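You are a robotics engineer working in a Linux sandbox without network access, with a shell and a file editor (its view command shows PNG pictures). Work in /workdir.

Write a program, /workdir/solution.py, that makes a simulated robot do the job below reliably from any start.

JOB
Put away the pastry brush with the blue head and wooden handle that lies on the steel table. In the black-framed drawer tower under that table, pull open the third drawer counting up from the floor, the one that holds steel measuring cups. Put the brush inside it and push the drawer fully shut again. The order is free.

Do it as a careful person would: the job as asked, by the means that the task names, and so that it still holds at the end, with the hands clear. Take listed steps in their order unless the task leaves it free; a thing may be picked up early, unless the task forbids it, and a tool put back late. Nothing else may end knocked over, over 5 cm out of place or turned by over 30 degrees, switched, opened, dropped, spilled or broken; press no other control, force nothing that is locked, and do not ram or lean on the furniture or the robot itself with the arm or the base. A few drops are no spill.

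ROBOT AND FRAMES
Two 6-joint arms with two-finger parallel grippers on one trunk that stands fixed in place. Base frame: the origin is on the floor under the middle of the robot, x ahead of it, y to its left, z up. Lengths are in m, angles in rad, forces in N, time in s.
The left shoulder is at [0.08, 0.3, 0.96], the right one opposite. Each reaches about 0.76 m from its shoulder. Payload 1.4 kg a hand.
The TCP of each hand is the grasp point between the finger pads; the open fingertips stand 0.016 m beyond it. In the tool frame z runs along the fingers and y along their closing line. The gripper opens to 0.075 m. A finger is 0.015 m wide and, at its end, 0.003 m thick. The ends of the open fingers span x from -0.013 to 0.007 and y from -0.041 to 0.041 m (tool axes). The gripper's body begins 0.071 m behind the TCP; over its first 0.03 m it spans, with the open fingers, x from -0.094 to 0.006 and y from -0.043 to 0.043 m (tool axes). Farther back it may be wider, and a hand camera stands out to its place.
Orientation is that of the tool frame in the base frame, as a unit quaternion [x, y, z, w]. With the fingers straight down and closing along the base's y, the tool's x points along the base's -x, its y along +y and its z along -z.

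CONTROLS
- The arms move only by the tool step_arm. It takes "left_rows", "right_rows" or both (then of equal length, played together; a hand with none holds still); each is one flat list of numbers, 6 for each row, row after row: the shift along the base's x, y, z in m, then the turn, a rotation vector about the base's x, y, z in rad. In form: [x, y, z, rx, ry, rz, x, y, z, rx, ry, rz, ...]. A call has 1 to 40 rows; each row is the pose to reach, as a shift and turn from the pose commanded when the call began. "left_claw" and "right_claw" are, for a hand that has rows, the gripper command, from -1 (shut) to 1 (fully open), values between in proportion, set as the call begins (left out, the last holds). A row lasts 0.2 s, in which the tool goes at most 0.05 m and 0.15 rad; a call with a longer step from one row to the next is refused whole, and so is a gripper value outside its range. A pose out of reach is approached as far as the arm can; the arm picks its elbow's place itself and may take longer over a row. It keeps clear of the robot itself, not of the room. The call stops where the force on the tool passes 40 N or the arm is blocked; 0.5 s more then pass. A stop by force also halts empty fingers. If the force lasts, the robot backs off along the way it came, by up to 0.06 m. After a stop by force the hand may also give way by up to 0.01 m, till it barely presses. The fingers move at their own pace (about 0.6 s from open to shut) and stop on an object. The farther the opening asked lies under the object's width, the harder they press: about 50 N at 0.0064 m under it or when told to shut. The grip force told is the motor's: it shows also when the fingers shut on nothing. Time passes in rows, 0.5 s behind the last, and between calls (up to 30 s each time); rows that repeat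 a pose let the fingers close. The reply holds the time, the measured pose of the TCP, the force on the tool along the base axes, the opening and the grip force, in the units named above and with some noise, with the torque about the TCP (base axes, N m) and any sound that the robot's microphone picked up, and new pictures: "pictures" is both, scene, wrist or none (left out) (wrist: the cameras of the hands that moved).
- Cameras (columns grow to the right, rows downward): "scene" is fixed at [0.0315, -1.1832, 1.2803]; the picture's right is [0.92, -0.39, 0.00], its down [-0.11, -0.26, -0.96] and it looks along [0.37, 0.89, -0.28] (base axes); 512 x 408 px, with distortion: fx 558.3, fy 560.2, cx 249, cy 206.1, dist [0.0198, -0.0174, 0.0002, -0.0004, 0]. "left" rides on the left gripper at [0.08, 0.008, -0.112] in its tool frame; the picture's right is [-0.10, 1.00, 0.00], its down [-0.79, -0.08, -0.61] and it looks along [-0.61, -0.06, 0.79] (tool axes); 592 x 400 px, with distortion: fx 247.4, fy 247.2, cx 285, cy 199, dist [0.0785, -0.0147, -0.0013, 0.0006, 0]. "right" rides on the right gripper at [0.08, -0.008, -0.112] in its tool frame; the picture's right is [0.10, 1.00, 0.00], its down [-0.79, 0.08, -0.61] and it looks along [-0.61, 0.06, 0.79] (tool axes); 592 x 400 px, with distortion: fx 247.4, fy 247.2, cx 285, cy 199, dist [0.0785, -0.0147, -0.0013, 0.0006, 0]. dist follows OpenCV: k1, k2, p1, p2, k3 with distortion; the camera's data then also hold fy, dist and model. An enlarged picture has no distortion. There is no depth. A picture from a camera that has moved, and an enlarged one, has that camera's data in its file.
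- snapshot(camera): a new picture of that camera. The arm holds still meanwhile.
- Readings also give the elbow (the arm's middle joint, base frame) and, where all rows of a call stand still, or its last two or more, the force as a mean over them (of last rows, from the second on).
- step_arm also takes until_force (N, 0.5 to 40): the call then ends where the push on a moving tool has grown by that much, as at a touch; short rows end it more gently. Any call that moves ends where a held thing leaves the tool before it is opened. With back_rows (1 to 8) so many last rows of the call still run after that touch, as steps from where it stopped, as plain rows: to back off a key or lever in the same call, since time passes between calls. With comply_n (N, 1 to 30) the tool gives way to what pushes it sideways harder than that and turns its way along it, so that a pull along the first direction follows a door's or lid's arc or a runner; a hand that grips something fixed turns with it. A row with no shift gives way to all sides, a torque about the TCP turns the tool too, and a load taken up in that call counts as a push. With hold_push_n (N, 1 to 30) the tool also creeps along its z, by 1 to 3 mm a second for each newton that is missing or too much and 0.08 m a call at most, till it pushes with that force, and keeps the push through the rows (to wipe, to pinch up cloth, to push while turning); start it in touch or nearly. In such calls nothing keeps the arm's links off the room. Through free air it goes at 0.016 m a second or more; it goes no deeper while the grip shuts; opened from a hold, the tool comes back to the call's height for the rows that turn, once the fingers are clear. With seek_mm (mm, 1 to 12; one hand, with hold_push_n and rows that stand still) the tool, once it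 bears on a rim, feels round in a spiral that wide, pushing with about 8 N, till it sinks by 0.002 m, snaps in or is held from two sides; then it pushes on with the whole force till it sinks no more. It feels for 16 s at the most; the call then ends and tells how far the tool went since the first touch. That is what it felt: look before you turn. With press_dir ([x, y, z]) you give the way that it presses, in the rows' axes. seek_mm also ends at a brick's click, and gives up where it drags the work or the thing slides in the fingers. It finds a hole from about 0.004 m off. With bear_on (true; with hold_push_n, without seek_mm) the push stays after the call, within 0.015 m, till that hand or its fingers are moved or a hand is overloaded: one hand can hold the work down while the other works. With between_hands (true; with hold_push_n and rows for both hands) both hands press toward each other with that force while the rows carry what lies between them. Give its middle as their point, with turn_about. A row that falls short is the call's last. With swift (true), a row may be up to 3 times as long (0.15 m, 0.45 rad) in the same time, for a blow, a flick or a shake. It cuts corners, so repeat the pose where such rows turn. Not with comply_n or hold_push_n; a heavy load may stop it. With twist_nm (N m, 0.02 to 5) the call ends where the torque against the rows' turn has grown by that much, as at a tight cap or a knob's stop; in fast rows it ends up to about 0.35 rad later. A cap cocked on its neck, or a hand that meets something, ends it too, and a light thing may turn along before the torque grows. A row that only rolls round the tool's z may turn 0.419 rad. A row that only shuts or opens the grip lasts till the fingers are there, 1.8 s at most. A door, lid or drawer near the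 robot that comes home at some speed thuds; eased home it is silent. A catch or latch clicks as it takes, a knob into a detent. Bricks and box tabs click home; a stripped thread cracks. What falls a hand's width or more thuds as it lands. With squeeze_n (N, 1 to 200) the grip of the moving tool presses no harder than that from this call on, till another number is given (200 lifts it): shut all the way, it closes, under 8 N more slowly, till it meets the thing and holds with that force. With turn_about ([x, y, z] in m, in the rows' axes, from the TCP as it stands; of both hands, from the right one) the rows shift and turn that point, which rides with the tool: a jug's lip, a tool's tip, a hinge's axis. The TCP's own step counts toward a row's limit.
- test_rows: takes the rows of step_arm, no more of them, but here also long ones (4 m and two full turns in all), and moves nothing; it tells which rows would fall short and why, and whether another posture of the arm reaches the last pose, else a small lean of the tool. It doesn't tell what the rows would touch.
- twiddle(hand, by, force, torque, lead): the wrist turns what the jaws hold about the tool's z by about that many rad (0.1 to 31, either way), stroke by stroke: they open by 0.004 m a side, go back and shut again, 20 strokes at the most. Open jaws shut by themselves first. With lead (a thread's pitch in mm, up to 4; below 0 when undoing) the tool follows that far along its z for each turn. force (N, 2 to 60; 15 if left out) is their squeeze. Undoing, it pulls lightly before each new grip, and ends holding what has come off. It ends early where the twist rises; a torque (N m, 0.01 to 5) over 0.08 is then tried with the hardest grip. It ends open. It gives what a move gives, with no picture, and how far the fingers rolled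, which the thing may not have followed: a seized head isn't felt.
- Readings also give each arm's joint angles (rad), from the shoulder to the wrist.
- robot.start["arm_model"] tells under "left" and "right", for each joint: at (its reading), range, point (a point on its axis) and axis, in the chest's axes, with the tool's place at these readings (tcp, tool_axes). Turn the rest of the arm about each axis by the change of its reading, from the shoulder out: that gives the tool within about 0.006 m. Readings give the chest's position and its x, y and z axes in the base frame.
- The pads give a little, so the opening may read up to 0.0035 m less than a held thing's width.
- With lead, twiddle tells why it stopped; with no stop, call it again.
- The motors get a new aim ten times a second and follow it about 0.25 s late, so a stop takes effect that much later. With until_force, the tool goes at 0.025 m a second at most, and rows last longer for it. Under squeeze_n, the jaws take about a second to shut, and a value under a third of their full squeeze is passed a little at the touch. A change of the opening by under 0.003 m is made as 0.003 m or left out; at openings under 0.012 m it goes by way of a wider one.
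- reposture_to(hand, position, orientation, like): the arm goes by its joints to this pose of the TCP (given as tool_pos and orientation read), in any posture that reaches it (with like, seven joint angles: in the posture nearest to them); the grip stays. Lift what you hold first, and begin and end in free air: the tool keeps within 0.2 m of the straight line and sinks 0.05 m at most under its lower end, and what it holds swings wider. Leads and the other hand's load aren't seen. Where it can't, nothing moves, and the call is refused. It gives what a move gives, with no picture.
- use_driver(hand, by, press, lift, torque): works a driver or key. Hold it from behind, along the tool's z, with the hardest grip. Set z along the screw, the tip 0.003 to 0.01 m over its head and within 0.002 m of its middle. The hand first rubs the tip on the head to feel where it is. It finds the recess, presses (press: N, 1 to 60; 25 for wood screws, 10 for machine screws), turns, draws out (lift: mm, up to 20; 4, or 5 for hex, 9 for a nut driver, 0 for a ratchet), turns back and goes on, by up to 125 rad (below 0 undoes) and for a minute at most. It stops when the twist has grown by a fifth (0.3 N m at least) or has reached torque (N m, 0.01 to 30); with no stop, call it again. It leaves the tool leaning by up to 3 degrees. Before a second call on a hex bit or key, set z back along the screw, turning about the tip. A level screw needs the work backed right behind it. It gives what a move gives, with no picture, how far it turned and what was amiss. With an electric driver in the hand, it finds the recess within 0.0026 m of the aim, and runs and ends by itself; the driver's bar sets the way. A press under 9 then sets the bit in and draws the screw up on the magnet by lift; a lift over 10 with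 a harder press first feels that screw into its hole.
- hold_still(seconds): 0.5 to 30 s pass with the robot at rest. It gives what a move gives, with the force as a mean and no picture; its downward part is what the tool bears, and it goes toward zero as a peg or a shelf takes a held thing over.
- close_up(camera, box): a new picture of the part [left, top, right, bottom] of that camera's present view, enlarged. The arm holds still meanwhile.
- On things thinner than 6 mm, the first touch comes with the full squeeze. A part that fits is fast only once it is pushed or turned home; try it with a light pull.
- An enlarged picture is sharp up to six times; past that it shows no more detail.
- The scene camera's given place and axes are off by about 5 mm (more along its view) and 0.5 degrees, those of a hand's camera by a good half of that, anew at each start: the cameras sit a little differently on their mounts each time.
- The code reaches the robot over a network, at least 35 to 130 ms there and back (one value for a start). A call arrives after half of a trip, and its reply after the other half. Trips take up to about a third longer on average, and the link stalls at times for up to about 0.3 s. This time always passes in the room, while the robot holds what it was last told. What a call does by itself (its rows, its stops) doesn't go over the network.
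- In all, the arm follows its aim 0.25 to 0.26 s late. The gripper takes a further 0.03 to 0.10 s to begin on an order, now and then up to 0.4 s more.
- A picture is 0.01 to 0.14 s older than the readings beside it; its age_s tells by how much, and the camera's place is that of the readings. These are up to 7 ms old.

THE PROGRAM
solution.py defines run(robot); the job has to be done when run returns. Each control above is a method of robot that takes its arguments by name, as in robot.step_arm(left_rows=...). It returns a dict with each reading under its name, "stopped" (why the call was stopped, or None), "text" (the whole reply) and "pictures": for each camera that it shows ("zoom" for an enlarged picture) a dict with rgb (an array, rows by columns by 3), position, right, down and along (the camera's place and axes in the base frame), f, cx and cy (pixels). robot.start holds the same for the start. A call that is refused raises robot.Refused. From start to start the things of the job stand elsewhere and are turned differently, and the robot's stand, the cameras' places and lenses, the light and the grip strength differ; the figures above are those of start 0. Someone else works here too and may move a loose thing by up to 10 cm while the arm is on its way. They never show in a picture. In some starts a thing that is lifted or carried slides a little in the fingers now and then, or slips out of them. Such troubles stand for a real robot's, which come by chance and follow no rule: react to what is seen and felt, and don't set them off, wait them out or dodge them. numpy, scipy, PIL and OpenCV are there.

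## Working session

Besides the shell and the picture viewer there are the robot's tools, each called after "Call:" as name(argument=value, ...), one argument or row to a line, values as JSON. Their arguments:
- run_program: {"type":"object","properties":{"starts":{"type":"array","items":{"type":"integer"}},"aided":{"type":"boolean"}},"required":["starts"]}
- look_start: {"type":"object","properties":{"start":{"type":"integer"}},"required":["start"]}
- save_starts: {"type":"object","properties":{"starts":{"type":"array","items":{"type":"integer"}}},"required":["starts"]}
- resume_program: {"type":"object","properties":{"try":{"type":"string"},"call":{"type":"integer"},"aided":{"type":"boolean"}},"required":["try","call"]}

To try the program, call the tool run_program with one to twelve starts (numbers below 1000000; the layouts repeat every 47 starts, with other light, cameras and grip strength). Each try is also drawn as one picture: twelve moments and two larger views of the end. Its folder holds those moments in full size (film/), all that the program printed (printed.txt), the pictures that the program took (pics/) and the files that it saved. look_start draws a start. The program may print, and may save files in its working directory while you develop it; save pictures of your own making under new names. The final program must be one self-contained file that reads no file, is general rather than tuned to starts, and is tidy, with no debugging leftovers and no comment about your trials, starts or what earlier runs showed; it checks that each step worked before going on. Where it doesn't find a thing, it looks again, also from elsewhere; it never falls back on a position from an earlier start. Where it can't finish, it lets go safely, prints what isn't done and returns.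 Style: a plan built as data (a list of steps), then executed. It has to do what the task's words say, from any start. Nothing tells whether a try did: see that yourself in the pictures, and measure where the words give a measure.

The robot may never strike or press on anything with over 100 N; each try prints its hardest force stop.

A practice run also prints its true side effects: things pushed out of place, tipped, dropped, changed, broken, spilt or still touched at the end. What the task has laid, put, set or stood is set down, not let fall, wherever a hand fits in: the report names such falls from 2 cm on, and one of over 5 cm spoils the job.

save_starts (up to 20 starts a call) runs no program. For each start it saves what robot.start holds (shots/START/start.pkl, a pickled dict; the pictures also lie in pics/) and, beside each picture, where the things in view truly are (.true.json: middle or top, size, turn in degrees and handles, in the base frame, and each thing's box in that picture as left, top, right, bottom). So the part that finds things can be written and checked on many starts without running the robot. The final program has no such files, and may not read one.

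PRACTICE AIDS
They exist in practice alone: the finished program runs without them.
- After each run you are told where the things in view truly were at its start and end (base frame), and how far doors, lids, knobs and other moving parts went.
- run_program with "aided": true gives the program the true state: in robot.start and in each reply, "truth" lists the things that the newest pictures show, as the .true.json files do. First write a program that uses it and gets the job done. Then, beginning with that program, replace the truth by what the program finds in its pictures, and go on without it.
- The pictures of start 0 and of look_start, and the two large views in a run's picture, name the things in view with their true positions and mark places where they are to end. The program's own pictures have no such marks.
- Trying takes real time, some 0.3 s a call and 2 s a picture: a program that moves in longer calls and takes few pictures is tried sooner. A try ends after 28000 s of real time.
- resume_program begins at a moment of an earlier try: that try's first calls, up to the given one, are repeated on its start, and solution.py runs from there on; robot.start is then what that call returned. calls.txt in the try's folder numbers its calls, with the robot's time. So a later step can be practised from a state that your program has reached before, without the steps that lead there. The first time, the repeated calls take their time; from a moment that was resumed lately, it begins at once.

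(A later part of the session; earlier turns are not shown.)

```bash
cd /workdir; cat src/d_brush.py src/e_cups.py src/f_arm.py
```

```text
# ---------------------------------------------------------------- the brush
# Its own frame lies under its middle, x toward the head.

BRUSH_END, FERRULE, HEAD_HALF, BRUSH_HEIGHT = 0.103, 0.044, 0.018, 0.011
HANDLE_PROFILE = ([-0.095, -0.04, -0.01, 0.015, FERRULE], [0.0087, 0.0083, 0.0087, 0.010, 0.0125])
HANDLE_CORNERS = np.array([[-0.101, 0, 0.002], [-0.101, 0, 0.009], [FERRULE, 0, 0.01]])   # seen from the side


def brush_half_width(x):
    return np.where(x > FERRULE, HEAD_HALF, np.interp(x, *HANDLE_PROFILE))


def brush_balls():
    x = np.linspace(-0.095, 0.088, 13)
    return np.c_[x, 0 * x, 0 * x + BRUSH_HEIGHT / 2, brush_half_width(x + 0.01)]


def brush_outline(eye):
    """The brush's silhouette from the eye; outward is where the picture turns from warm to blue."""
    rows = []   # x, y, direction out of the brush, half height, edge radius, 1 for wood and -1 for blue
    for side in (1, -1):
        rows += [(x, side * brush_half_width(x), 0, side, 0.0045, 0.003, 1) for x in np.linspace(-0.092, 0.036, 17)]
        rows += [(x, side * 0.0172, 0, side, 0.005, 0.0015, -1) for x in np.linspace(0.05, 0.096, 8)]
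    rows += [(-0.0943 - 0.0087 * np.cos(a), 0.0087 * np.sin(a), -np.cos(a), np.sin(a), 0.0045, 0.003, 1)
             for a in np.linspace(-1.1, 1.1, 9)]
    x, y, out_x, out_y, half, radius, colour = np.array(rows, float).T
    middle, out = np.c_[x, y, 0 * x + BRUSH_HEIGHT / 2], np.c_[out_x, out_y, 0 * x]
    along = np.cross(EZ, out)
    normal = unit(np.cross(along, middle - eye))
    normal *= np.sign(np.sum(normal * out, 1))[:, None]
    points = middle + np.outer((half - radius) * np.sign(normal[:, 2]), EZ) + radius[:, None] * (normal - out)
    on_top = np.array([(FERRULE, y, 0.0103, 1) for y in np.linspace(-0.008, 0.008, 9)]
                      + [(BRUSH_END, y, 0.0098, -1) for y in np.linspace(-0.012, 0.012, 4)])
    return (np.vstack([points, on_top[:, :3]]), np.vstack([along, np.tile(EY, (len(on_top), 1))]),
            np.vstack([normal * colour[:, None], np.outer(on_top[:, 3], EX)]))


def brush_match(view, tool, poses):
    """For each pose, how much warmer the handle and how much bluer the head look than what is around them.

    A part that is out of view counts as faintly seen.
    """
    def tint(x, y):
        pixels = view.project(poses.place(np.c_[x, y, 0 * x + 0.008]), tool)
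        shown = view.shows(pixels)
        total = np.sum(np.clip(view.sample(view.tint, pixels), -0.5, 0.5) * shown, -1)
        return total / np.maximum(shown.sum(-1), len(x) / 3), shown.mean(-1)

    score = 1
    for stations, half, end, colour in ((np.linspace(-0.096, 0.035, 12), 0.003, -0.112, 1),
                                        (np.linspace(0.052, 0.094, 6), 0.009, 0.115, -1)):
        inside, seen = tint(*grid(stations, [-half, half]))
        around, _ = tint(*np.hstack([grid(stations, [-0.025 - half, 0.025 + half]), grid([end], [-half, 0, half])]))
        score = score * np.maximum(colour * (inside - around * (seen > 0)) + 0.1 * np.maximum(1 - 3 * seen, 0), 0)
    return np.sqrt(score)


def fit_brush(view, tool, guess, spread):
    """The lying brush's pose refined on the picture's colour edges, the number of points that fit and their share."""
    def refined(pose):
        outline = brush_outline((pose.inverse() @ tool @ view.mount).p)
        x, expected, fits = track(view, view.warmth, lambda x: (pose.nudged(x).inverse() @ tool, outline, True),
                                  np.zeros(6), spread, (14, 10, 7, 5, 3, 2), 7)
        return pose.nudged(x), fits.sum(), fits.sum() / max(expected.sum(), 1)

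    return max((refined(guess @ Pose(along * EX)) for along in (0, -0.02, 0.02)), key=lambda f: f[1] * f[2] ** 4)


def search_brush(view, tool, level, area, last=None):
    """The pose of the brush lying at this level within an area (low and high corner), or None.

    Each blue patch is tried as its head, and so are the poses near its last one.
    """
    blue = cv2.morphologyEx(((view.tint < -0.17) & view.free).astype(np.uint8), cv2.MORPH_OPEN, np.ones((3, 3)))
    _, _, sizes, middles = cv2.connectedComponentsWithStats(blue)
    patches = view.on_level(np.nan_to_num(middles), tool, level + 0.008)[:, :2]
    heads = [patches[k] for k in np.argsort(-sizes[:, cv2.CC_STAT_AREA])
             if k and np.all((patches[k] > area[0] - 0.1) & (patches[k] < area[1] + 0.1))]
    dx, dy, yaw = grid(np.linspace(-0.018, 0.018, 7), np.linspace(-0.018, 0.018, 7), np.radians(np.arange(0, 360, 4)))
    groups = [flat_pose(x + dx, y + dy, level, yaw) @ Pose(-0.073 * EX) for x, y in heads[:6]]
    if last is not None:
        near = np.linspace(-0.03, 0.03, 13)
        groups.append(flat_pose(*last.p[:2], level, last.yaw) @ flat_pose(*grid(near, near, [0], 8 * near)))
    guesses = []
    for poses in groups:
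        scores = brush_match(view, tool, poses) * np.all((poses.p[:, :2] > area[0]) & (poses.p[:, :2] < area[1]), 1)
        guesses.append((scores.max(), poses[np.argmax(scores)]))
    for score, guess in sorted(guesses, key=lambda guess: -guess[0]):
        if score > 0.15:
            pose, count, share = fit_brush(view, tool, guess, [0.02, 0.02, 0.005, 0.012, 0.012, 0.2])
            if share > 0.55 and count * share > 13:
                return pose
    return None

# ---------------------------------------------------------------- the measuring cups

CUP_RADIUS, CUP_FOOT, CUP_TOP = 0.038, 0.034, 0.571
CUP_HANDLE, CUP_HANDLE_HALF = np.linspace(0.05, 0.116, 6), 0.008


def find_cups(view, tool, slide):
    """The cups that stand dark on the open drawer's floor, and their handles, as circles (x, y, radius)."""
    def brightness(places, height):
        pixels = view.project(np.stack([places.real, places.imag, 0 * places.real + height], -1), tool)
        return np.where(view.shows(pixels), view.sample(view.grey, pixels), np.nan)

    def darkness(radius):
        ring = middles[:, None] + radius * np.exp(1j * np.linspace(0, 2 * np.pi, 16, endpoint=False))
        shade = 1 - np.maximum(brightness(ring, DRAWER_FLOOR), brightness(ring, CUP_TOP)) / white
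        return np.clip(shade / 0.25 - 0.2, 0, 1)

    x, y = grid(np.arange(0.044, slide, 0.002) - slide, np.arange(-0.108, 0.109, 0.002))
    middles = x + 1j * y
    white = np.percentile(np.nan_to_num(brightness(middles, DRAWER_FLOOR)), 80) + 1
    scores = np.nansum(darkness(CUP_RADIUS - 0.006) - darkness(CUP_RADIUS + 0.004), 1) / 16
    scores[np.nansum(darkness(CUP_RADIUS / 2), 1) < 10] = 0
    ways = np.exp(1j * np.radians(np.arange(0, 360, 3)))[:, None]
    cups = []
    while scores.max() > 0.55:
        cup = np.mean(middles[(scores > scores.max() - 0.03) & (np.abs(middles - middles[np.argmax(scores)]) < 0.01)])
        scores[np.abs(middles - cup) < 1.9 * CUP_RADIUS] = 0
        left, on, right = (brightness(cup + ways * (CUP_HANDLE + 2j * k * CUP_HANDLE_HALF), CUP_TOP) for k in (1, 0, -1))
        handle = cup + ways[np.argmax(np.nansum(np.fmin(left, right) - on, 1))] * CUP_HANDLE
        cups.append([(cup.real, cup.imag, CUP_RADIUS)] + [(p.real, p.imag, CUP_HANDLE_HALF) for p in handle])
    return cups


def cup_distance(balls, circles):
    """The least gap between any ball and the cups."""
    beside = np.linalg.norm(balls[..., None, :2] - circles[:, :2], axis=-1) - circles[:, 2]
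    beside, above = beside.min(-1), balls[..., 2] - CUP_TOP
    distance = np.hypot(np.maximum(beside, 0), np.maximum(above, 0)) + np.minimum(np.maximum(beside, above), 0)
    return (distance - balls[..., 3]).min(-1)

# ---------------------------------------------------------------- the arms and what they could hit

UPPER_ARM, FOREARM, FOREARM_RISE, WRIST_LINK = 0.264, 0.245, 0.06, 0.0739
SHOULDER_OUT = 0.02                            # from the upright first joint to the shoulder
WRIST_TO_TCP = np.array([0.044, 0, 0.1663])    # tool axes
NEARLY_STRAIGHT = 0.37                         # the elbow's angle beyond which the arm is hard to steer
MOVING_JOINTS = [0, 1, 3, 4, 5, 6]
LINK_BALLS = ([[0, 0, z, 0.04] for z in (0.14, 0.18, 0.22, 0.264)],
              [[-0.03, 0, 0.02, 0.045]] + [[-0.06, 0, z, 0.038] for z in np.linspace(0.04, 0.245, 7)],
              [[0, 0, 0.04, 0.036], [-0.058, 0, 0.07, 0.042]])
WRIST_BALL = 12
TRUNK = np.array([[[-0.3, -0.47, 0.795], [0.16, 0.47, 0.87]],     # the robot's bench and its mast
                  [[-0.3, -0.07, 0.0], [0.08, 0.07, 2.0]]])


class Chain:
    """One arm's kinematics in the base frame.

    Joint angles q run along the last axis: swing, shoulder, elbow, wrist pitch, wrist
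    yaw and roll, counted as for the right arm.
    """

    def __init__(self, start, hand):
        model = start["arm_model"][hand]
        self.signs = np.array([-SIDE[hand], 1, 1, 1, -SIDE[hand], -SIDE[hand]])
        self.base = np.r_[model["point"][0][:2], model["point"][1][2]] + start["chest position"]
        self.low, self.high = np.sort(self.counted(np.array(model["range"]).T), 0) + [[0.012], [-0.012]]
        self.low[2] = NEARLY_STRAIGHT

    def counted(self, readings):
        return (np.asarray(readings)[..., MOVING_JOINTS] - [0, 0, 0, 0, np.pi / 2, 0]) * self.signs

    def frames(self, q):
        """The poses of the upper arm, the forearm, the wrist link and the tool."""
        swing, shoulder, elbow, pitch, yaw, roll = np.moveaxis(q, -1, 0)
        upper = Pose(self.base, euler("Z", swing)) @ Pose(SHOULDER_OUT * EX, euler("Y", shoulder))
        fore = upper @ Pose(UPPER_ARM * EZ, euler("Y", elbow))
        link = fore @ Pose([-FOREARM_RISE, 0, FOREARM], euler("Y", pitch))
        return upper, fore, link, link @ Pose(WRIST_LINK * EZ, euler("XZ", yaw, roll)) @ Pose(WRIST_TO_TCP)

    def tool(self, q):
        return self.frames(q)[-1]

    def joints(self, tool):
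        """The joint angles for tool poses; the elbow comes out straight where they are out of reach."""
        x, z = tool.R[..., 0], tool.R[..., 2]
        wrist = tool.p - tool.R @ WRIST_TO_TCP - self.base
        swing = np.arctan2(wrist[..., 1], wrist[..., 0])
        out = np.stack([np.cos(swing), np.sin(swing), 0 * swing], -1)
        lean = np.arctan2(np.sum(z * out, -1), z[..., 2]) % (2 * np.pi)
        r = np.hypot(wrist[..., 0], wrist[..., 1]) - SHOULDER_OUT - WRIST_LINK * np.sin(lean)
        h = wrist[..., 2] - WRIST_LINK * np.cos(lean)
        a, b = UPPER_ARM, np.hypot(FOREARM, FOREARM_RISE)
        bend = np.arccos(np.clip((r * r + h * h - a * a - b * b) / (2 * a * b), -1, 1))
        shoulder = np.arctan2(r, h) - np.arctan2(b * np.sin(bend), a + b * np.cos(bend))
        elbow = bend + np.arctan2(FOREARM_RISE, FOREARM)
        belly = np.cos(lean)[..., None] * out - np.sin(lean)[..., None] * EZ
        return np.stack([swing, shoulder, elbow, lean - shoulder - elbow,
                         np.arcsin(np.clip(np.sum(z * np.cross(out, EZ), -1), -1, 1)),
                         np.arctan2(np.sum(x * np.cross(z, belly), -1), np.sum(x * belly, -1))], -1)

    def slack(self, q):
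        """How far the joints are from their limits, and the arm from being stretched."""
        bend = np.maximum(q[..., 2] - np.arctan2(FOREARM_RISE, FOREARM), 0)
        return np.minimum(np.minimum(q - self.low, self.high - q).min(-1), 0.16 * bend ** 2 - 0.003)

    def balls(self, q, at_tool):
        """Balls (x, y, z, radius) that cover the arm up to the wrist, and then these ones that ride on the tool."""
        parts = zip(self.frames(q), (*LINK_BALLS, at_tool))
        return np.concatenate([carried(frame, np.array(balls)) for frame, balls in parts], -2)


def carried(pose, balls):
    centres = pose.place(balls[..., :3])
    return np.concatenate([centres, np.broadcast_to(balls[..., 3:], centres.shape[:-1] + (1,))], -1)


def finger_balls(opening):
    """Points along the edges of both fingers, as balls without radius, in tool axes."""
    edges = [(1, 5), (3, 6), (3, 8), (0, 4), (2, 6), (6, 8), (5, 8), (9, 10)]
    points = np.vstack([np.linspace(f[a], f[b], 8) for f in (finger(1, opening), finger(-1, opening))
                        for a, b in edges])
    return np.c_[points, np.zeros(len(points))]


def palm_balls():
    """Balls that cover the gripper's rail, motor and camera, in tool axes."""
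    rail = [[x, y, -0.079, 0.008] for x in np.linspace(-0.086, -0.002, 5) for y in (-0.035, 0, 0.035)]
    motor = [[-0.044, 0, z, 0.031] for z in (-0.105, -0.135, -0.165)] + [[-0.08, 0, -0.098, 0.018]]
    camera = [[0.088, 0, -0.119, 0.021]] + [[x, 0, -0.125, 0.009] for x in (0, 0.02, 0.04, 0.06)]
    return np.array(rail + motor + camera)


def box_distance(balls, boxes):
    """The least gap, up to 0.06 m, between any ball and any box (low corner, high corner); below 0 they overlap."""
    gaps = np.full(balls.shape[:-2], 0.06)
    *centres, radii = np.moveaxis(balls, -1, 0).copy()
    for low, high in boxes:
        beyond = np.array([np.maximum(a - c, c - b) for a, b, c in zip(low, high, centres)])
        farthest = beyond.max(0)
        if np.any(farthest - radii < gaps[..., None]):
            distance = np.sqrt(np.sum(np.maximum(beyond, 0) ** 2, 0)) + np.minimum(farthest, 0)
            gaps = np.minimum(gaps, (distance - radii).min(-1))
    return gaps


def table_boxes():
    return np.array([[[TABLE_FRONT, TABLE_RIGHT, TABLE_UNDER], [1.5, TABLE_LEFT, TABLE_TOP]]])


def room_boxes():
    """The neighbouring table, the tables' legs, and the trays with the mug."""
    return np.array([[[-0.11, -1.5, TABLE_UNDER], [1.5, -0.335, 0.925]],
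                     [[-0.125, -1.5, 0], [1.5, -0.265, TABLE_UNDER]],
                     [[-0.125, 0.38, 0], [-0.06, 0.43, TABLE_UNDER]],
                     [[-0.115, 0.115, TABLE_TOP], [1.5, TABLE_LEFT, 0.93]],
                     [[0, 0.135, TABLE_TOP], [1.5, TABLE_LEFT, 1.0]]])


def bar_box(k, slide=0.0):
    z, x = BAR_HEIGHTS[k], -slide
    return [[x - BAR_OUT - BAR_RADIUS, -BAR_HALF, z - BAR_RADIUS], [x, BAR_HALF, z + BAR_RADIUS]]


def tower_boxes():
    """The tower and its bars, without the third drawer; what lies above that drawer comes first."""
    return np.array([[[-FRAME_PROUD, -0.178, FRONT_SPANS[THIRD][1]], [0.4, 0.178, TABLE_UNDER]], bar_box(3), bar_box(4),
                     [[-FRAME_PROUD, -0.178, 0], [0.4, 0.178, DRAWER_FLOOR]], bar_box(0), bar_box(1),
                     [[-FRAME_PROUD, -0.178, 0], [0.4, -FRONT_HALF, TABLE_UNDER]],
                     [[-FRAME_PROUD, FRONT_HALF, 0], [0.4, 0.178, TABLE_UNDER]]])


def fixed_boxes():
    return np.vstack([table_boxes(), room_boxes(), tower_boxes()])


def drawer_block(slide):
    return np.array([[[-slide, -FRONT_HALF, FRONT_SPANS[THIRD][0]], [0.4, FRONT_HALF, DRAWER_RIM]]])


def drawer_walls(slide):
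    inner = FRONT_HALF - DRAWER_WALL
    return np.array([[[-slide, -FRONT_HALF, 0.51], [DRAWER_WALL - slide, FRONT_HALF, DRAWER_RIM]],
                     [[-slide, -FRONT_HALF, 0.51], [0.4, -inner, DRAWER_RIM]],
                     [[-slide, inner, 0.51], [0.4, FRONT_HALF, DRAWER_RIM]], bar_box(THIRD, slide)])
```

```bash
cd /workdir; cat src/g_motion.py
```

```text
# ---------------------------------------------------------------- moving

FULL_OPENING = 0.075
JOINT_LAG = np.array([0.004, 0.011, 0.006, 0.006, 0.006, 0.005])   # how far friction holds a joint back
ERROR_SPREAD = np.r_[np.radians([0.8, 1, 1.2, 3, 1.8, 3]), [0.004] * 3]   # of each joint, and of the TCP at home
FAST, SLOW = 0.035, 0.005                                          # m a row
PALM = palm_balls()


def joint_line(a, b, step=0.04):
    return np.linspace(a, b, int(np.abs(b - a).max() / step) + 2)


def pose_line(a, b, count=12):
    return a.nudged(np.linspace(0, 1, count)[:, None] * a.step_to(b))


class Arm:
    """One arm. Postures q are joint readings; poses are true ones in the tower's frame."""

    def __init__(self, rig, hand):
        self.rig, self.hand = rig, hand
        self.chain = Chain(rig.robot.start, hand)
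        self.offsets = np.zeros(6)   # how far the joints truly are from their readings
        self.drift = np.zeros(3)     # how far the whole arm truly is from where those joints would put it
        self.sightings = []          # postures, each with the tool's true pose
        self.grip = None             # while it holds the brush: the tool's pose in the brush's frame
        self.read(rig.robot.start)
        self.home = self.aim = self.q

    def read(self, reply):
        self.reading = Pose(reply[self.hand + "_tool_pos"],
                            Rotation.from_quat(reply[self.hand + "_orientation"]).as_matrix())
        self.q = self.chain.joints(self.reading)
        self.opening, self.force = reply[self.hand + "_gripper_width"], np.array(reply[self.hand + "_ft_force"])
        if self.hand in (reply.get("pictures") or {}):
            self.view = View(reply["pictures"][self.hand], self.reading, self.opening)

    def assume(self, errors):
        """Take these as the joints' offsets and the TCP's error at home, where the readings place it best."""
        self.offsets = errors[:6]
        self.drift = errors[6:] + self.chain.tool(self.home).p - self.chain.tool(self.home + self.offsets).p

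    def misfits(self):
        """How far the sightings are from what the readings give, in units of their doubt."""
        if not self.sightings:
            return []
        q, places, axes = map(np.array, zip(*self.sightings))
        far = np.linalg.norm((Pose(places, axes) @ self.view.mount).p - [0, 0, 0.6], axis=1)
        doubt = np.repeat(np.c_[0.001 + 0.03 * far ** 2, 0.005 + 0.04 * far ** 2], 3, 1)
        return (self.tool(q).step_to(Pose(places, axes)) / doubt).ravel()

    def frame(self):
        """The pose of this arm's base frame."""
        return self.rig.tower.inverse() @ Pose(self.drift)

    def tool(self, q=None):
        return self.frame() @ self.chain.tool((self.q if q is None else q) + self.offsets)

    def base(self):
        return (self.frame() @ Pose(self.chain.base)).p

    def posture(self, tool):
        return self.chain.joints(self.frame().inverse() @ tool) - self.offsets

    def raised(self, tool, height):
        """The pose lifted: straight up, or toward the shoulder too where the elbow or the wrist is near its limit."""
        slants = np.interp(self.posture(tool)[2], [0.8, 1.3], [0.45, 0]) + np.linspace(0, 0.8, 9)
        poses = tool.shifted(height * (EZ + np.outer(slants, unit((self.base() - tool.p) * [1, 1, 0]))))
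        enough = min(0.03, 0.7 * self.slack(self.posture(tool)))
        return poses[np.argmax(np.minimum(self.slack(self.posture(poses)), enough))]

    def slack(self, q):
        return np.minimum(self.chain.slack(q), self.chain.slack(q + self.offsets * np.eye(6)[2]))

    def hand_balls(self):
        """Balls that cover the palm, the fingers and what they hold, in tool axes."""
        held = [] if self.grip is None else [carried(self.grip.inverse(), brush_balls())]
        return np.vstack([PALM, finger_balls(self.opening)[::2], *held])

    def body_gap(self, q, boxes):
        """How clear the arm and the palm stay of these boxes, the robot's trunk and the joints' limits."""
        return self._gap(q, self.chain.balls(q + self.offsets, PALM), boxes)

    def _gap(self, q, balls, boxes):
        return np.minimum.reduce([box_distance(carried(self.frame(), balls), boxes),
                                  box_distance(balls, TRUNK) - 0.005, 0.4 * self.slack(q)])

    def gauge(self):
        """A function that tells for postures how clear the whole arm and its load stay of everything."""
        boxes, hand = self.rig.obstacles(), self.hand_balls()
        other = next(arm for arm in self.rig.arms if arm is not self)
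        theirs = carried(Pose(other.drift - self.drift),
                         other.chain.balls(other.q + other.offsets, other.hand_balls()[::2]))

        def gap(q):
            balls = self.chain.balls(q + self.offsets, hand)
            mine = balls[:, ::2, None]
            apart = np.linalg.norm(mine[..., :3] - theirs[:, :3], axis=-1) - mine[..., 3] - theirs[:, 3]
            ahead = balls[:, WRIST_BALL, 0] - self.chain.base[0]
            return np.minimum.reduce([self._gap(q, balls, boxes), apart.min((1, 2)) - 0.03, ahead - 0.06])

        return gap

    def route(self, goal):
        """Postures to pass on a short free way to the goal. Only near its ends may it be narrow."""
        ends, chance, gap = np.array([self.q, goal]), self.rig.chance, self.gauge()
        end_places, end_gaps = self.tool(ends).p, gap(ends) - 0.006

        def clear(q):
            away = np.linalg.norm(self.tool(q).p[:, None] - end_places, axis=-1)
            needed = np.minimum(end_gaps + 0.5 * away, np.maximum(end_gaps, 0) + 0.08 * away)
            return gap(q) >= np.minimum(needed.min(1), 0.035)

        def free(*postures):
            line = np.vstack([joint_line(a, b) for a, b in zip(postures, postures[1:])])
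            return clear(line[2::5]).all() and clear(line).all()

        def link(tree, via):
            nearest = sorted(tree, key=lambda branch: np.abs(branch[-1] - via).sum() + 0.3 * len(branch))[:3]
            return next((branch for branch in nearest if free(branch[-1], via)), None)

        def taut(route):
            for share in chance.random(60):
                k = 1 + int(share * (len(route) - 2))
                before, after = route[k - 1], route[k + 1]
                via = route[k] + 0.8 * chance.random(6) ** 2 * ((before + after) / 2 - route[k])
                if free(before, after):
                    del route[k]
                elif free(before, via, after):
                    route[k] = via
            return route[1:]

        if free(self.q, goal):
            return [goal]
        trees = [[self.q]], [[goal]]
        vias = (self.q + (goal - self.q) * chance.uniform(-0.2, 1.2, (2000, 1)).clip(0, 1)
                + np.linspace(0.1, 0.7, 2000)[:, None] * chance.normal(size=(2000, 6)))
        for via in (via for batch in np.split(vias, 40) for via in batch[clear(batch)]):
            links = [link(tree, via) for tree in trees]
            if all(links):
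                return taut(links[0] + [via] + links[1][::-1])
            for tree, branch in zip(trees, links):
                if branch:
                    tree.append(branch + [via])
        raise Trouble(f"the {self.hand} arm finds no free way")

    def step(self, aims, **options):
        """One call of step_arm, with a row for each of these postures. Gives why it stopped, or None."""
        rows = self.chain.tool(self.aim).step_to(self.chain.tool(np.array(aims)))
        reply = self.rig.robot.step_arm(**{self.hand + "_rows": rows.ravel().tolist()}, **options)
        self.read(reply)
        stopped = reply["stopped"]
        self.aim = self.q if stopped else aims[-1]
        short = re.search(r"out of reach.*row (\d+).*short by ([\d.]+) m", reply["text"])
        if short and not stopped:   # the command then rests at the nearest pose to that row that the arm can take
            stopped = f"the {self.hand} arm came to the end of its reach"
            asked = self.chain.tool(aims[int(short[1]) - 1]).p
            miss = min(np.linalg.norm(self.reading.p - asked), float(short[2]))
            self.aim = self.chain.joints(Pose(asked + miss * unit(self.reading.p - asked), self.reading.R))
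        if self.grip is not None and (self.opening < 0.008 or "left the tool" in (stopped or "")):
            self.grip = None
            raise Slip(self)
        return stopped

    def play(self, postures, pace):
        """Go through these postures, easing in and out and leading each joint by its lag.

        Gives why it stopped, or None.
        """
        fine = np.vstack([joint_line(a, b, 0.002) for a, b in zip([self.q, *postures], postures)])
        lead = np.clip(self.aim - self.q, -2 * JOINT_LAG, 2 * JOINT_LAG)
        aims = list(joint_line(self.aim, self.q + lead, 0.002))
        for q, move in zip(fine, np.diff(fine, axis=0, prepend=fine[:1])):
            lead = lead + np.sign(move) * np.clip(JOINT_LAG - np.sign(move) * lead, 0, 3 * np.abs(move))
            aims.append(q + lead)
        aims = np.clip(aims, self.chain.low, self.chain.high)
        poses = self.chain.tool(aims)
        turns = np.linalg.norm(turn_of(poses.R[1:] @ np.swapaxes(poses.R[:-1], 1, 2)), axis=1)
        effort = np.maximum(np.linalg.norm(np.diff(poses.p, axis=0), axis=1) / pace, turns / min(0.11, 8 * pace))
        done = np.r_[0, np.cumsum(effort + 1e-9)]
        sizes = np.r_[0.5, np.ones(int(done[-1])), 0.5, 0.25, 0]
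        marks = np.cumsum(sizes) / sizes.sum() * done[-1]
        rows = np.stack([np.interp(marks, done, joint) for joint in aims.T], 1)
        for first in range(0, len(rows), 40):
            stopped = self.step(rows[first:first + 40])
            if stopped:
                return stopped
        return None

    def travel(self, goal):
        """Go to a posture by a free way."""
        stopped = self.play(self.route(goal), FAST)
        if stopped or np.abs(self.q - goal).max() > 0.2:
            raise Trouble(stopped or f"the {self.hand} arm fell short of its goal")

    def slide_to(self, tool, pace=SLOW):
        """Move the tool in a straight line. Gives why it stopped, or None."""
        return self.play(self.posture(pose_line(self.tool(), tool))[1:], pace)

    def glide(self, tool, pace=SLOW):
        """Move the tool in a straight line, where nothing should stop it."""
        stopped = self.slide_to(tool, pace)
        if stopped:
            raise Trouble(stopped)

    def feel_to(self, tool):
        """Creep toward a pose in short steps, longer where it sticks, till the hand is there or gets no farther.

        The force alone is no guide here, since the joints' friction can feel like a touch.
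        """
        way, stalls, forces = unit(tool.p - self.tool().p), 0, []
        for _ in range(30):
            left = (tool.p - self.tool().p) @ way
            stopped = self.slide_to(tool.shifted(-max(left - 0.004 * (1 + stalls), 0) * way), 0.003)
            stalls = stalls + 1 if (tool.p - self.tool().p) @ way > left - 0.001 else 0
            forces.append(self.force)
            pressing = np.linalg.norm(self.force - np.median(forces, 0)) > 8
            if stopped or left < 0.004 or stalls == 3 or stalls and pressing:
                break
        print('  feel', _, stalls, self.tool().step_to(tool) * np.repeat([1000, 57.3], 3), self.force, (stopped or '')[:70], trued(self.rig))  #dbg

    def settle(self, tool):
        """Go to a pose in free air and correct what the joints' friction leaves over."""
        for within in (0.0015, 0.0015, 0.002, 0.003, 0.003):
            self.glide(tool, 2 * SLOW)
            if np.linalg.norm(self.tool().p - tool.p) < within:
                return

    def set_jaws(self, opening):
        """Open or shut the fingers while the arm stands still."""
        claw = float(np.clip(2 * opening / FULL_OPENING - 1, -1, 1))
        self.step([self.aim] * 3, **{self.hand + "_claw": claw})

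    def look(self):
        self.step([self.aim], pictures="wrist")
        return self.view

    def sees(self, tools, points):
        """Which of these points the camera has in view from each of these poses."""
        local = tools.inverse().place(points)
        ahead = (local - self.view.mount.p) @ self.view.mount.R[:, 2] > 0.05
        return ahead & self.view.shows(self.view.project(local, ORIGIN))

    def survey(self, points, distances, count, hidden=None, steep=0.3):
        """Bring the camera to up to count places from which it sees these points, those least seen first."""
        self.rig.call_on(self)
        self.set_jaws(FULL_OPENING)
        middle = points.mean(0)
        heading = self.posture(Pose(middle, euler("Y", np.pi)))[0] - self.rig.tower.yaw
        yaw, pitch, roll, distance = grid(heading + np.radians([-30, -15, 0, 15, 30]), np.radians(range(30, 106, 12)),
                                          np.radians(range(-90, 91, 30)), distances)
        behind = -self.view.mount.p - distance[:, None] * unit(np.array([-0.33, 0, 1]))
        tools = Pose(middle, euler("ZYZ", yaw, np.pi / 2 + pitch, roll)) @ Pose(behind)
        postures = self.posture(tools)
        usable = self.slack(postures) > 0.1
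        usable[usable] = self.gauge()(postures[usable]) > 0.04
        tools, postures, distance = tools[usable], postures[usable], distance[usable]
        seen = self.sees(tools, points)
        eyes = (tools @ self.view.mount).p
        if hidden:
            seen &= ~np.array([hidden(points, eye) for eye in eyes], bool).reshape(seen.shape)
        merit = steep * unit(eyes - middle)[:, 2] - 0.6 * distance
        wanted = np.ones(len(points))
        for _ in range(min(count, len(postures))):
            best = np.argmax(seen @ wanted / wanted.sum() + merit - 0.03 * np.abs(postures - self.q).sum(1))
            wanted[seen[best]] *= 0.3
            merit -= 0.5 * (np.linalg.norm(eyes - eyes[best], axis=1) < 0.08)
            self.travel(postures[best])
            yield


class Rig:
    """The robot, and what it has found out about the room."""

    def __init__(self, robot):
        self.robot, self.chance = robot, np.random.default_rng(0)
        self.tower = Pose(3 * EX)   # in the base frame; far off till it is seen
        self.slide = 0.0            # how far the third drawer stands out
        self.cups = None            # circles on the open drawer's floor
        self.spots = None           # where the brush could lie beside them
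        self.room = {}              # for each hand and carrying grip, its room to spare in the drawer
        self.brush = None           # its pose where it was last seen on the table
        self.taken_at = None        # the tool's pose where it last pinched the brush
        self.set_down = False       # whether it was let go on the drawer's floor
        self.stowed = False         # whether it was seen lying in the drawer
        self.arms = [Arm(self, hand) for hand in SIDE]

    def obstacles(self):
        return np.vstack([fixed_boxes(), drawer_block(self.slide), [bar_box(THIRD, self.slide)]])

    def nearest_first(self, points):
        return sorted(self.arms, key=lambda arm: np.linalg.norm(arm.base() - points.mean(0)))

    def call_on(self, worker):
        """Make ready for new work: no hand holds the brush, and every other arm is back where it began."""
        put_back(self)
        for arm in self.arms:
            if arm is not worker and np.abs(arm.q - arm.home).max() > 0.08:
                arm.travel(arm.home)

    def sighted(self, arm, tool):
        """Note the true pose that a picture gave, and fit the tower's place and the arms' errors anew."""
        arm.sightings.append((arm.q, tool.p, tool.R))
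        seen = arm.reading @ tool.inverse()

        def misfit(x):
            self.tower = flat_pose(*(seen.p[:2] + x[:2]), 0, seen.yaw + x[2])
            for each, errors in zip(self.arms, np.split(x[3:], 2)):
                each.assume(errors)
            return np.concatenate([x[3:] / np.tile(ERROR_SPREAD, 2), *(each.misfits() for each in self.arms)])

        misfit(least_squares(misfit, np.zeros(21), loss="soft_l1", f_scale=2.5, x_scale=0.01, max_nfev=12).x)
```

```bash
cd /workdir; cat src/h_drawer.py src/i_grips.py
```

```text
# ---------------------------------------------------------------- working the drawer

PULL, OPEN_ENOUGH, SHUT_ENOUGH = 0.278, 0.24, 0.005
BAR_LEGS = [[[-BAR_OUT, y - BAR_RADIUS, BAR_HEIGHTS[THIRD] - BAR_RADIUS],
             [0, y + BAR_RADIUS, BAR_HEIGHTS[THIRD] + BAR_RADIUS]] for y in (-0.07, 0.07)]

# Where the hand may meet the shut drawer, with which point (tool axes), and how far the fingers are open.
Hold = namedtuple("Hold", "spots contact opening")
BY_BAR = Hold([np.array([-BAR_OUT, y, BAR_HEIGHTS[THIRD]]) for y in (-0.05, -0.04, -0.025, 0, 0.025, 0.04, 0.05)],
              np.array([-0.002, 0, 0.005]), 0.032)
BY_FRONT = Hold([np.array([0, y, z]) for y in (-0.115, 0.115) for z in (0.565, 0.59)], np.array([0, 0, 0.018]), 0.002)


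class Stroke:
    """An arm's way along the drawer's travel. The hand pitches down as it comes out from under the table."""

    def __init__(self, arm, hold, spot, facing, skew, pitches):
        self.arm, self.hold, self.spot = arm, hold, spot
        self.facing, self.skew, self.pitches = facing, skew, pitches

    def tool(self, slide, off=0):
        """The tool's pose at the drawer when that is so far out; with off = 1, drawn back from it."""
        share = np.clip(slide / PULL, 0, 1)
        pitch = self.pitches[0] + (self.pitches[1] - self.pitches[0]) * share
        axes = euler("YZ", pitch, self.skew) @ np.c_[EY, EZ, EX] @ euler("Z", np.pi * self.facing)
        contact = self.hold.contact + np.multiply.outer(off * (0.06 - 0.025 * share), EZ)
        return Pose(self.spot - np.multiply.outer(slide, EX), axes) @ Pose(-contact)

    def slide(self):
        """How far out the drawer is, if the hand is at its spot."""
        return self.spot[0] - (self.arm.tool() @ Pose(self.hold.contact)).p[0]


def plan_stroke(rig, hold, first, last, least_gap):
    """The stroke between two slides that keeps clearest of the furniture and the joints' limits, or None."""
    slides, offs = np.r_[first, np.linspace(first, last, 7), last], np.r_[1, np.zeros(7), 1]
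    pitches = np.radians(np.arange(10, 76, 5))
    inner, outer = grid(np.arange(len(pitches)), np.arange(len(pitches)))
    profiles = np.rint(inner[:, None] + np.outer(outer - inner, np.clip(slides / PULL, 0, 1))).astype(int)
    awkward = 0.01 * pitches[inner] + 0.004 * np.abs(pitches[outer] - pitches[inner])
    fingers, shut_fingers = finger_balls(hold.opening), finger_balls(0.01)
    fingers = fingers[fingers[:, 2] < -0.008]
    best, best_score = None, -1
    for arm, spot, facing, skew in product(rig.arms, hold.spots, (0, 1), np.radians(np.arange(-45, 46, 4.5))):
        tools = Stroke(arm, hold, spot, facing, skew, [pitches[:, None]] * 2).tool(slides, offs)
        q = arm.posture(tools)
        if (arm.slack(q) > 0).any(0).all():
            with_drawer = tools.shifted(np.outer(slides, EX))
            gaps = np.minimum.reduce([
                arm.body_gap(q, fixed_boxes()), box_distance(carried(tools, fingers), fixed_boxes()) + 0.012,
                box_distance(carried(with_drawer, PALM), [bar_box(THIRD), *drawer_block(0)]) + 0.012,
                4 * box_distance(carried(with_drawer, fingers), drawer_block(0)) + 0.015,
                3 * box_distance(carried(with_drawer, shut_fingers), BAR_LEGS) + 0.015])
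            gaps = np.minimum(gaps[profiles, np.arange(len(slides))].min(1), 0.04)
            scores = np.where(gaps > least_gap, gaps - awkward - 0.01 * abs(skew) - 0.02 * abs(spot[1]), -1)
            k = np.argmax(scores)
            if scores[k] > best_score:
                best, best_score = Stroke(arm, hold, spot, facing, skew, pitches[[inner[k], outer[k]]]), scores[k]
                rig.dbg = gaps[k]  #dbg
    if best: print('stroke', best.arm.hand, best.spot, best.facing, np.degrees(best.skew), np.degrees(best.pitches), round(rig.dbg, 3))  #dbg
    return best


def sight_tower(arm, slide_doubt=1e-4, cups=()):
    """Look at the tower from where the hand is, and note how far the third drawer stands out.

    Gives the pose in which the tower appears to this hand, or None.
    """
    view, rig = arm.look(), arm.rig

    def guesses():
        yield arm.tool(), rig.slide, 1
        yield arm.tool(), rig.slide, 2
        if slide_doubt > 0.005:
            yield from ((arm.tool(), slide, 1) for slide in np.arange(0, PULL, 0.02))
        if rig.slide < 0.05:
            yield from ((tool, rig.slide, 2) for tool in rough_poses(view, arm.tool(), rig.chance))

    fits = []
    for tool, slide, scale in guesses():
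        fits.append(fit_tower(view, tool, slide, np.r_[[0.01 * scale] * 3, [0.04] * 3, slide_doubt],
                              [20, 14] * (scale - 1) + [14, 10, 8, 6, 4, 3, 2], cups))
        if fits[-1].share > 0.78:
            break
    fit = max(fits, key=lambda fit: fit.share * min(fit.count, 60))
    print('  sight', arm.hand, len(fits), fit.count, round(fit.share, 2), round(fit.slide, 4), arm.tool().step_to(fit.tool) * np.repeat([1000, 57.3], 3))  #dbg
    note(arm, 'tower', None, fit=(fit.tool.p, fit.tool.R), fslide=fit.slide, count=fit.count, share=fit.share)  #dbg
    if fit.count < 30 or fit.share < (0.6 if len(cups) else 0.7):
        return None
    rig.sighted(arm, fit.tool)
    if slide_doubt > 0.001:
        rig.slide = max(fit.slide, 0)
    return arm.tool() @ fit.tool.inverse()


def find_tower(rig):
    """Find the tower from where the hands are, then see it from near by with each, to learn how its readings err."""
    for roll in (0, 0.6, -0.6):
        if any(arm.sightings for arm in rig.arms):
            break
        for arm in rig.arms:
            if roll:
                arm.play([arm.home + [0, 0, 0, 0, 0, roll]], FAST)
            for fit in search_tower(arm.look() if roll else arm.view):
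                rig.sighted(arm, fit.tool)
    if not any(arm.sightings for arm in rig.arms):
        raise Trouble("no drawer tower is to be seen")
    points = front_edges(np.array([-0.3, 0, 0.8]))[:, 2:5]
    points = points[points[:, 2] > 0.28][::4]

    def hidden(points, eye):
        return behind_table(points, eye) | (unit(points - eye)[:, 0] < 0.45)

    for arm in rig.arms:
        seen = 0
        for _ in arm.survey(points, [0.28, 0.34, 0.4], 5, hidden):
            seen += sight_tower(arm, 0.01 if rig.slide else 0.0001) is not None
            if seen == 2:
                break
        if not seen and len(arm.sightings) < 2:
            raise Trouble(f"the {arm.hand} hand does not make out the tower from near by")


def look_into_drawer(rig):
    """Look down at the third drawer from one place after another. Yields each view with the tool's true pose."""
    x, y = grid(np.linspace(0.02, 0.2, 5), np.linspace(-0.13, 0.13, 6))
    points = np.c_[x - max(rig.slide, OPEN_ENOUGH), y, 0 * x + 0.54]
    for arm in rig.nearest_first(points):
        for _ in arm.survey(points, [0.26, 0.32, 0.38], 2, steep=0.6):
            tower = sight_tower(arm, 0.01)
            if tower is not None:
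                yield arm.view, tower.inverse() @ arm.tool()


def approach(stroke):
    """Bring the hand before its spot on the drawer."""
    if stroke is None:
        raise Trouble("neither arm can follow the drawer's travel")
    arm, rig = stroke.arm, stroke.arm.rig
    rig.call_on(arm)
    arm.set_jaws(stroke.hold.opening)
    arm.travel(arm.posture(stroke.tool(rig.slide + 0.012 * (stroke.hold is BY_FRONT), 1)))
    return arm


def let_go(stroke):
    """Open the fingers if they are on the bar, and draw the hand back from the drawer."""
    arm = stroke.arm
    arm.set_jaws(stroke.hold.opening)
    arm.slide_to(arm.tool().backed(0.035), 0.01)


def take_bar(stroke):
    """Grip the bar from just before it. Gives the pose in which the tower appears to the hand that holds it."""
    arm, rig = stroke.arm, stroke.arm.rig
    tower = sight_tower(arm, 0.01 if rig.slide else 0.0001)
    if tower is None and rig.slide < 0.05:
        raise Trouble("the drawer's bar is not to be made out from close by")
    tower = tower or ORIGIN
    grip = tower @ stroke.tool(rig.slide)
    arm.settle(grip.backed(0.025))
    arm.feel_to(grip.backed(-0.003))
    arm.set_jaws(0)
    print(' gripped', arm.opening, arm.tool().step_to(grip) * 1000, arm.force)  #dbg
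    if not 0.006 < arm.opening < 0.017:
        let_go(stroke)
        raise Trouble("the fingers missed the bar")
    return tower.shifted(arm.tool().p - grip.p)


def open_drawer(rig):
    stroke = plan_stroke(rig, BY_BAR, rig.slide, PULL, 0)
    arm = approach(stroke)
    tower = take_bar(stroke)
    before = stroke.slide()
    arm.play(arm.posture(tower @ stroke.tool(np.linspace(rig.slide, PULL, 27)[1:])), 0.014)
    rig.slide += stroke.slide() - before
    print(' pulled', rig.slide, arm.opening, arm.force)  #dbg
    let_go(stroke)


def shut_drawer(rig):
    """Push the drawer till it stops, by its front or else by its bar, and look whether it is flush."""
    stroke = plan_stroke(rig, BY_FRONT, rig.slide, 0, 0.018) or plan_stroke(rig, BY_BAR, rig.slide, 0, 0)
    arm = approach(stroke)
    tower = take_bar(stroke) if stroke.hold is BY_BAR else ORIGIN
    way = np.linspace(rig.slide + 0.01 * (stroke.hold is BY_FRONT), 0.024, 25)
    if not arm.play(arm.posture(tower @ stroke.tool(way)), 0.012):
        arm.feel_to(tower @ stroke.tool(-0.035))
    rig.slide = max(stroke.slide(), 0)
    let_go(stroke)
    arm.glide(stroke.tool(rig.slide + 0.005, 1), 0.012)
    if sight_tower(arm, 0.01) is None and next(look_into_drawer(rig), None) is None:
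        raise Trouble("the drawer's front is not to be made out")
    if rig.slide > SHUT_ENOUGH:
        raise Trouble(f"the drawer still stands out by {rig.slide:.3f} m")


# ---------------------------------------------------------------- grips, and where each can lay the brush down

PINCH_POINT = np.array([0.002, 0, 0.011])      # tool axes
RELEASE_GAP = 0.01                             # how much wider than the brush the fingers open in the drawer
CUP_GRACE = 0.004                              # the loose cups give way to a graze
DESCENT = np.linspace(0, 0.12, 7)


def tips_at(points, axes, opening):
    """Tool poses with the pads' ends over these points and the lowest fingertip level with them."""
    x, y, z = np.moveaxis(axes[..., 2, :], -1, 0)
    reach = axes @ PINCH_POINT
    reach[..., 2] = np.minimum(0.007 * x, -0.008 * x) - np.abs(y) * (opening / 2 + 0.003) + 0.016 * z
    return Pose(points - reach, axes)


class Pinches:
    """Ways to pinch the lying brush near one end, the fingers pointing down and toward the other end.

    skew turns the hand about the upright and tilt about the brush's length; tools are in the brush's frame.
    """

    def __init__(self, stations, pitches, skews=(0,), tilts=(0,)):
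        self.station, self.pitch, self.skew, self.tilt = grid(stations, *map(np.radians, (pitches, skews, tilts)))
        self.width = 2 * brush_half_width(self.station + 0.005)
        spare = np.where(self.tilt == 0, 0.024, 0.016)
        self.opening = self.width / np.cos(self.skew) + 0.015 * np.abs(np.tan(self.skew)) + spare
        axes = euler("ZXY", self.skew + np.pi * (self.station > 0), self.tilt, np.pi / 2 + self.pitch)
        self.tools = tips_at(np.outer(self.station, EX), axes, self.opening)


CARRYING = Pinches([-0.075, -0.05, 0.055, 0.078], range(45, 61, 5))
SHIFTING = Pinches([-0.09, -0.08, -0.06, -0.03, 0.053, 0.07, 0.083, 0.093], [26, 30, 34, 38, 41, 44, 47, 50, 55, 62],
                   range(-36, 37, 9), [-16, -8, 0, 8, 16])


def reach_gap(arm, tools):
    """How clear the arm and the palm stay at these poses; below 0 where they are out of reach."""
    q = arm.posture(tools)
    gaps = 0.4 * arm.slack(q)
    gaps[gaps > 0] = arm.body_gap(q[gaps > 0], arm.rig.obstacles())
    return gaps


def drawer_gap(rig, balls):
    """How clear these balls stay of the cups, the drawer's walls and the tower above it."""
    boxes = np.vstack([drawer_walls(rig.slide), tower_boxes()[:2]])
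    return np.minimum(cup_distance(balls, rig.cups) + CUP_GRACE, box_distance(balls, boxes))


def drawer_spots(rig):
    """Rows (x, y, yaw) where the brush would lie on the drawer's floor clear of the walls and the cups."""
    x, yaw, y = np.meshgrid(np.arange(0.034, 0.18, 0.012) - rig.slide, np.radians(np.arange(0, 360, 7.5)),
                            np.arange(-0.05, 0.051, 0.005), indexing="ij")
    gaps = drawer_gap(rig, carried(flat_pose(x, y, DRAWER_FLOOR, yaw), brush_balls()))
    return np.stack([x, y, yaw], -1)[(gaps > 0.008) & (gaps >= gaps.max(-1, keepdims=True) - 0.001)]


def best_placing(arm, grip, width, rounds):
    """Search the drawer for where this grip best lays the brush down.

    Gives the room to spare, the tool's pose and the way up from there (for each metre of height).
    """
    rig = arm.rig
    furniture = np.vstack([fixed_boxes(), drawer_walls(rig.slide)])
    brush, fingers = carried(grip.inverse(), brush_balls()), finger_balls(width + RELEASE_GAP)
    balls = np.vstack([brush, fingers, PALM])

    def judge(rows):
        """Rows are x, y, yaw, dip and roll of the brush, and the slant of its way down."""
        tools = Pose(rows[:, :3] * [1, 1, 0], euler("ZYX", *rows[:, 2:5].T)) @ grip
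        undersides = tools.place(brush[:, :3])[..., 2] - BRUSH_HEIGHT / 2
        lowest = np.minimum(undersides.min(1), tools.place(fingers[:, :3])[..., 2].min(1))
        tools = tools.shifted(np.outer(DRAWER_FLOOR - lowest, EZ))
        ups = EZ - rows[:, 5:] * unit(tools.R[..., 2] * [1, 1, 0])
        gaps = np.minimum(0.2 * arm.slack(arm.posture(tools)), 0.015)
        for height in DESCENT:
            live = gaps > -0.008
            at = tools[live].shifted(height * ups[live])
            gaps[live] = np.minimum.reduce([gaps[live], drawer_gap(rig, carried(at, balls)),
                                            arm.body_gap(arm.posture(at), furniture) - 0.002])
        fall = undersides.mean(1) - lowest
        return gaps - 0.15 * fall - np.maximum(fall - 0.012, 0) - np.abs(rows[:, 4:]) @ [0.006, 0.003], tools, ups

    def scattered(rows, count, spread):
        changes = rig.chance.normal(size=(count * len(rows), 6)) * [0.007, 0.006, 0.08, 0.06, 0.15, 0.1]
        return np.repeat(rows, count, 0) + spread * changes

    rows = np.c_[rig.spots, np.zeros((len(rig.spots), 2)), np.full(len(rig.spots), 0.15)]
    rows = np.vstack([rows, scattered(rows, rounds // 4, np.array([0.3, 0.3, 0.3, 1.3, 1.3, 1]))])
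    scores = judge(rows)[0]
    for spread in np.geomspace(1, 0.2, rounds):
        order = np.argsort(-scores)
        lengthwise = np.abs(np.cos(rows[order, 2])) > 0.7
        kept = np.r_[order[lengthwise][:5], order[~lengthwise][:3]]
        tried = scattered(rows[kept], 8, spread)
        rows, scores = np.vstack([rows[kept], tried]), np.r_[scores[kept], judge(tried)[0]]
    return [found[0] for found in judge(rows[[np.argmax(scores)]])]
```

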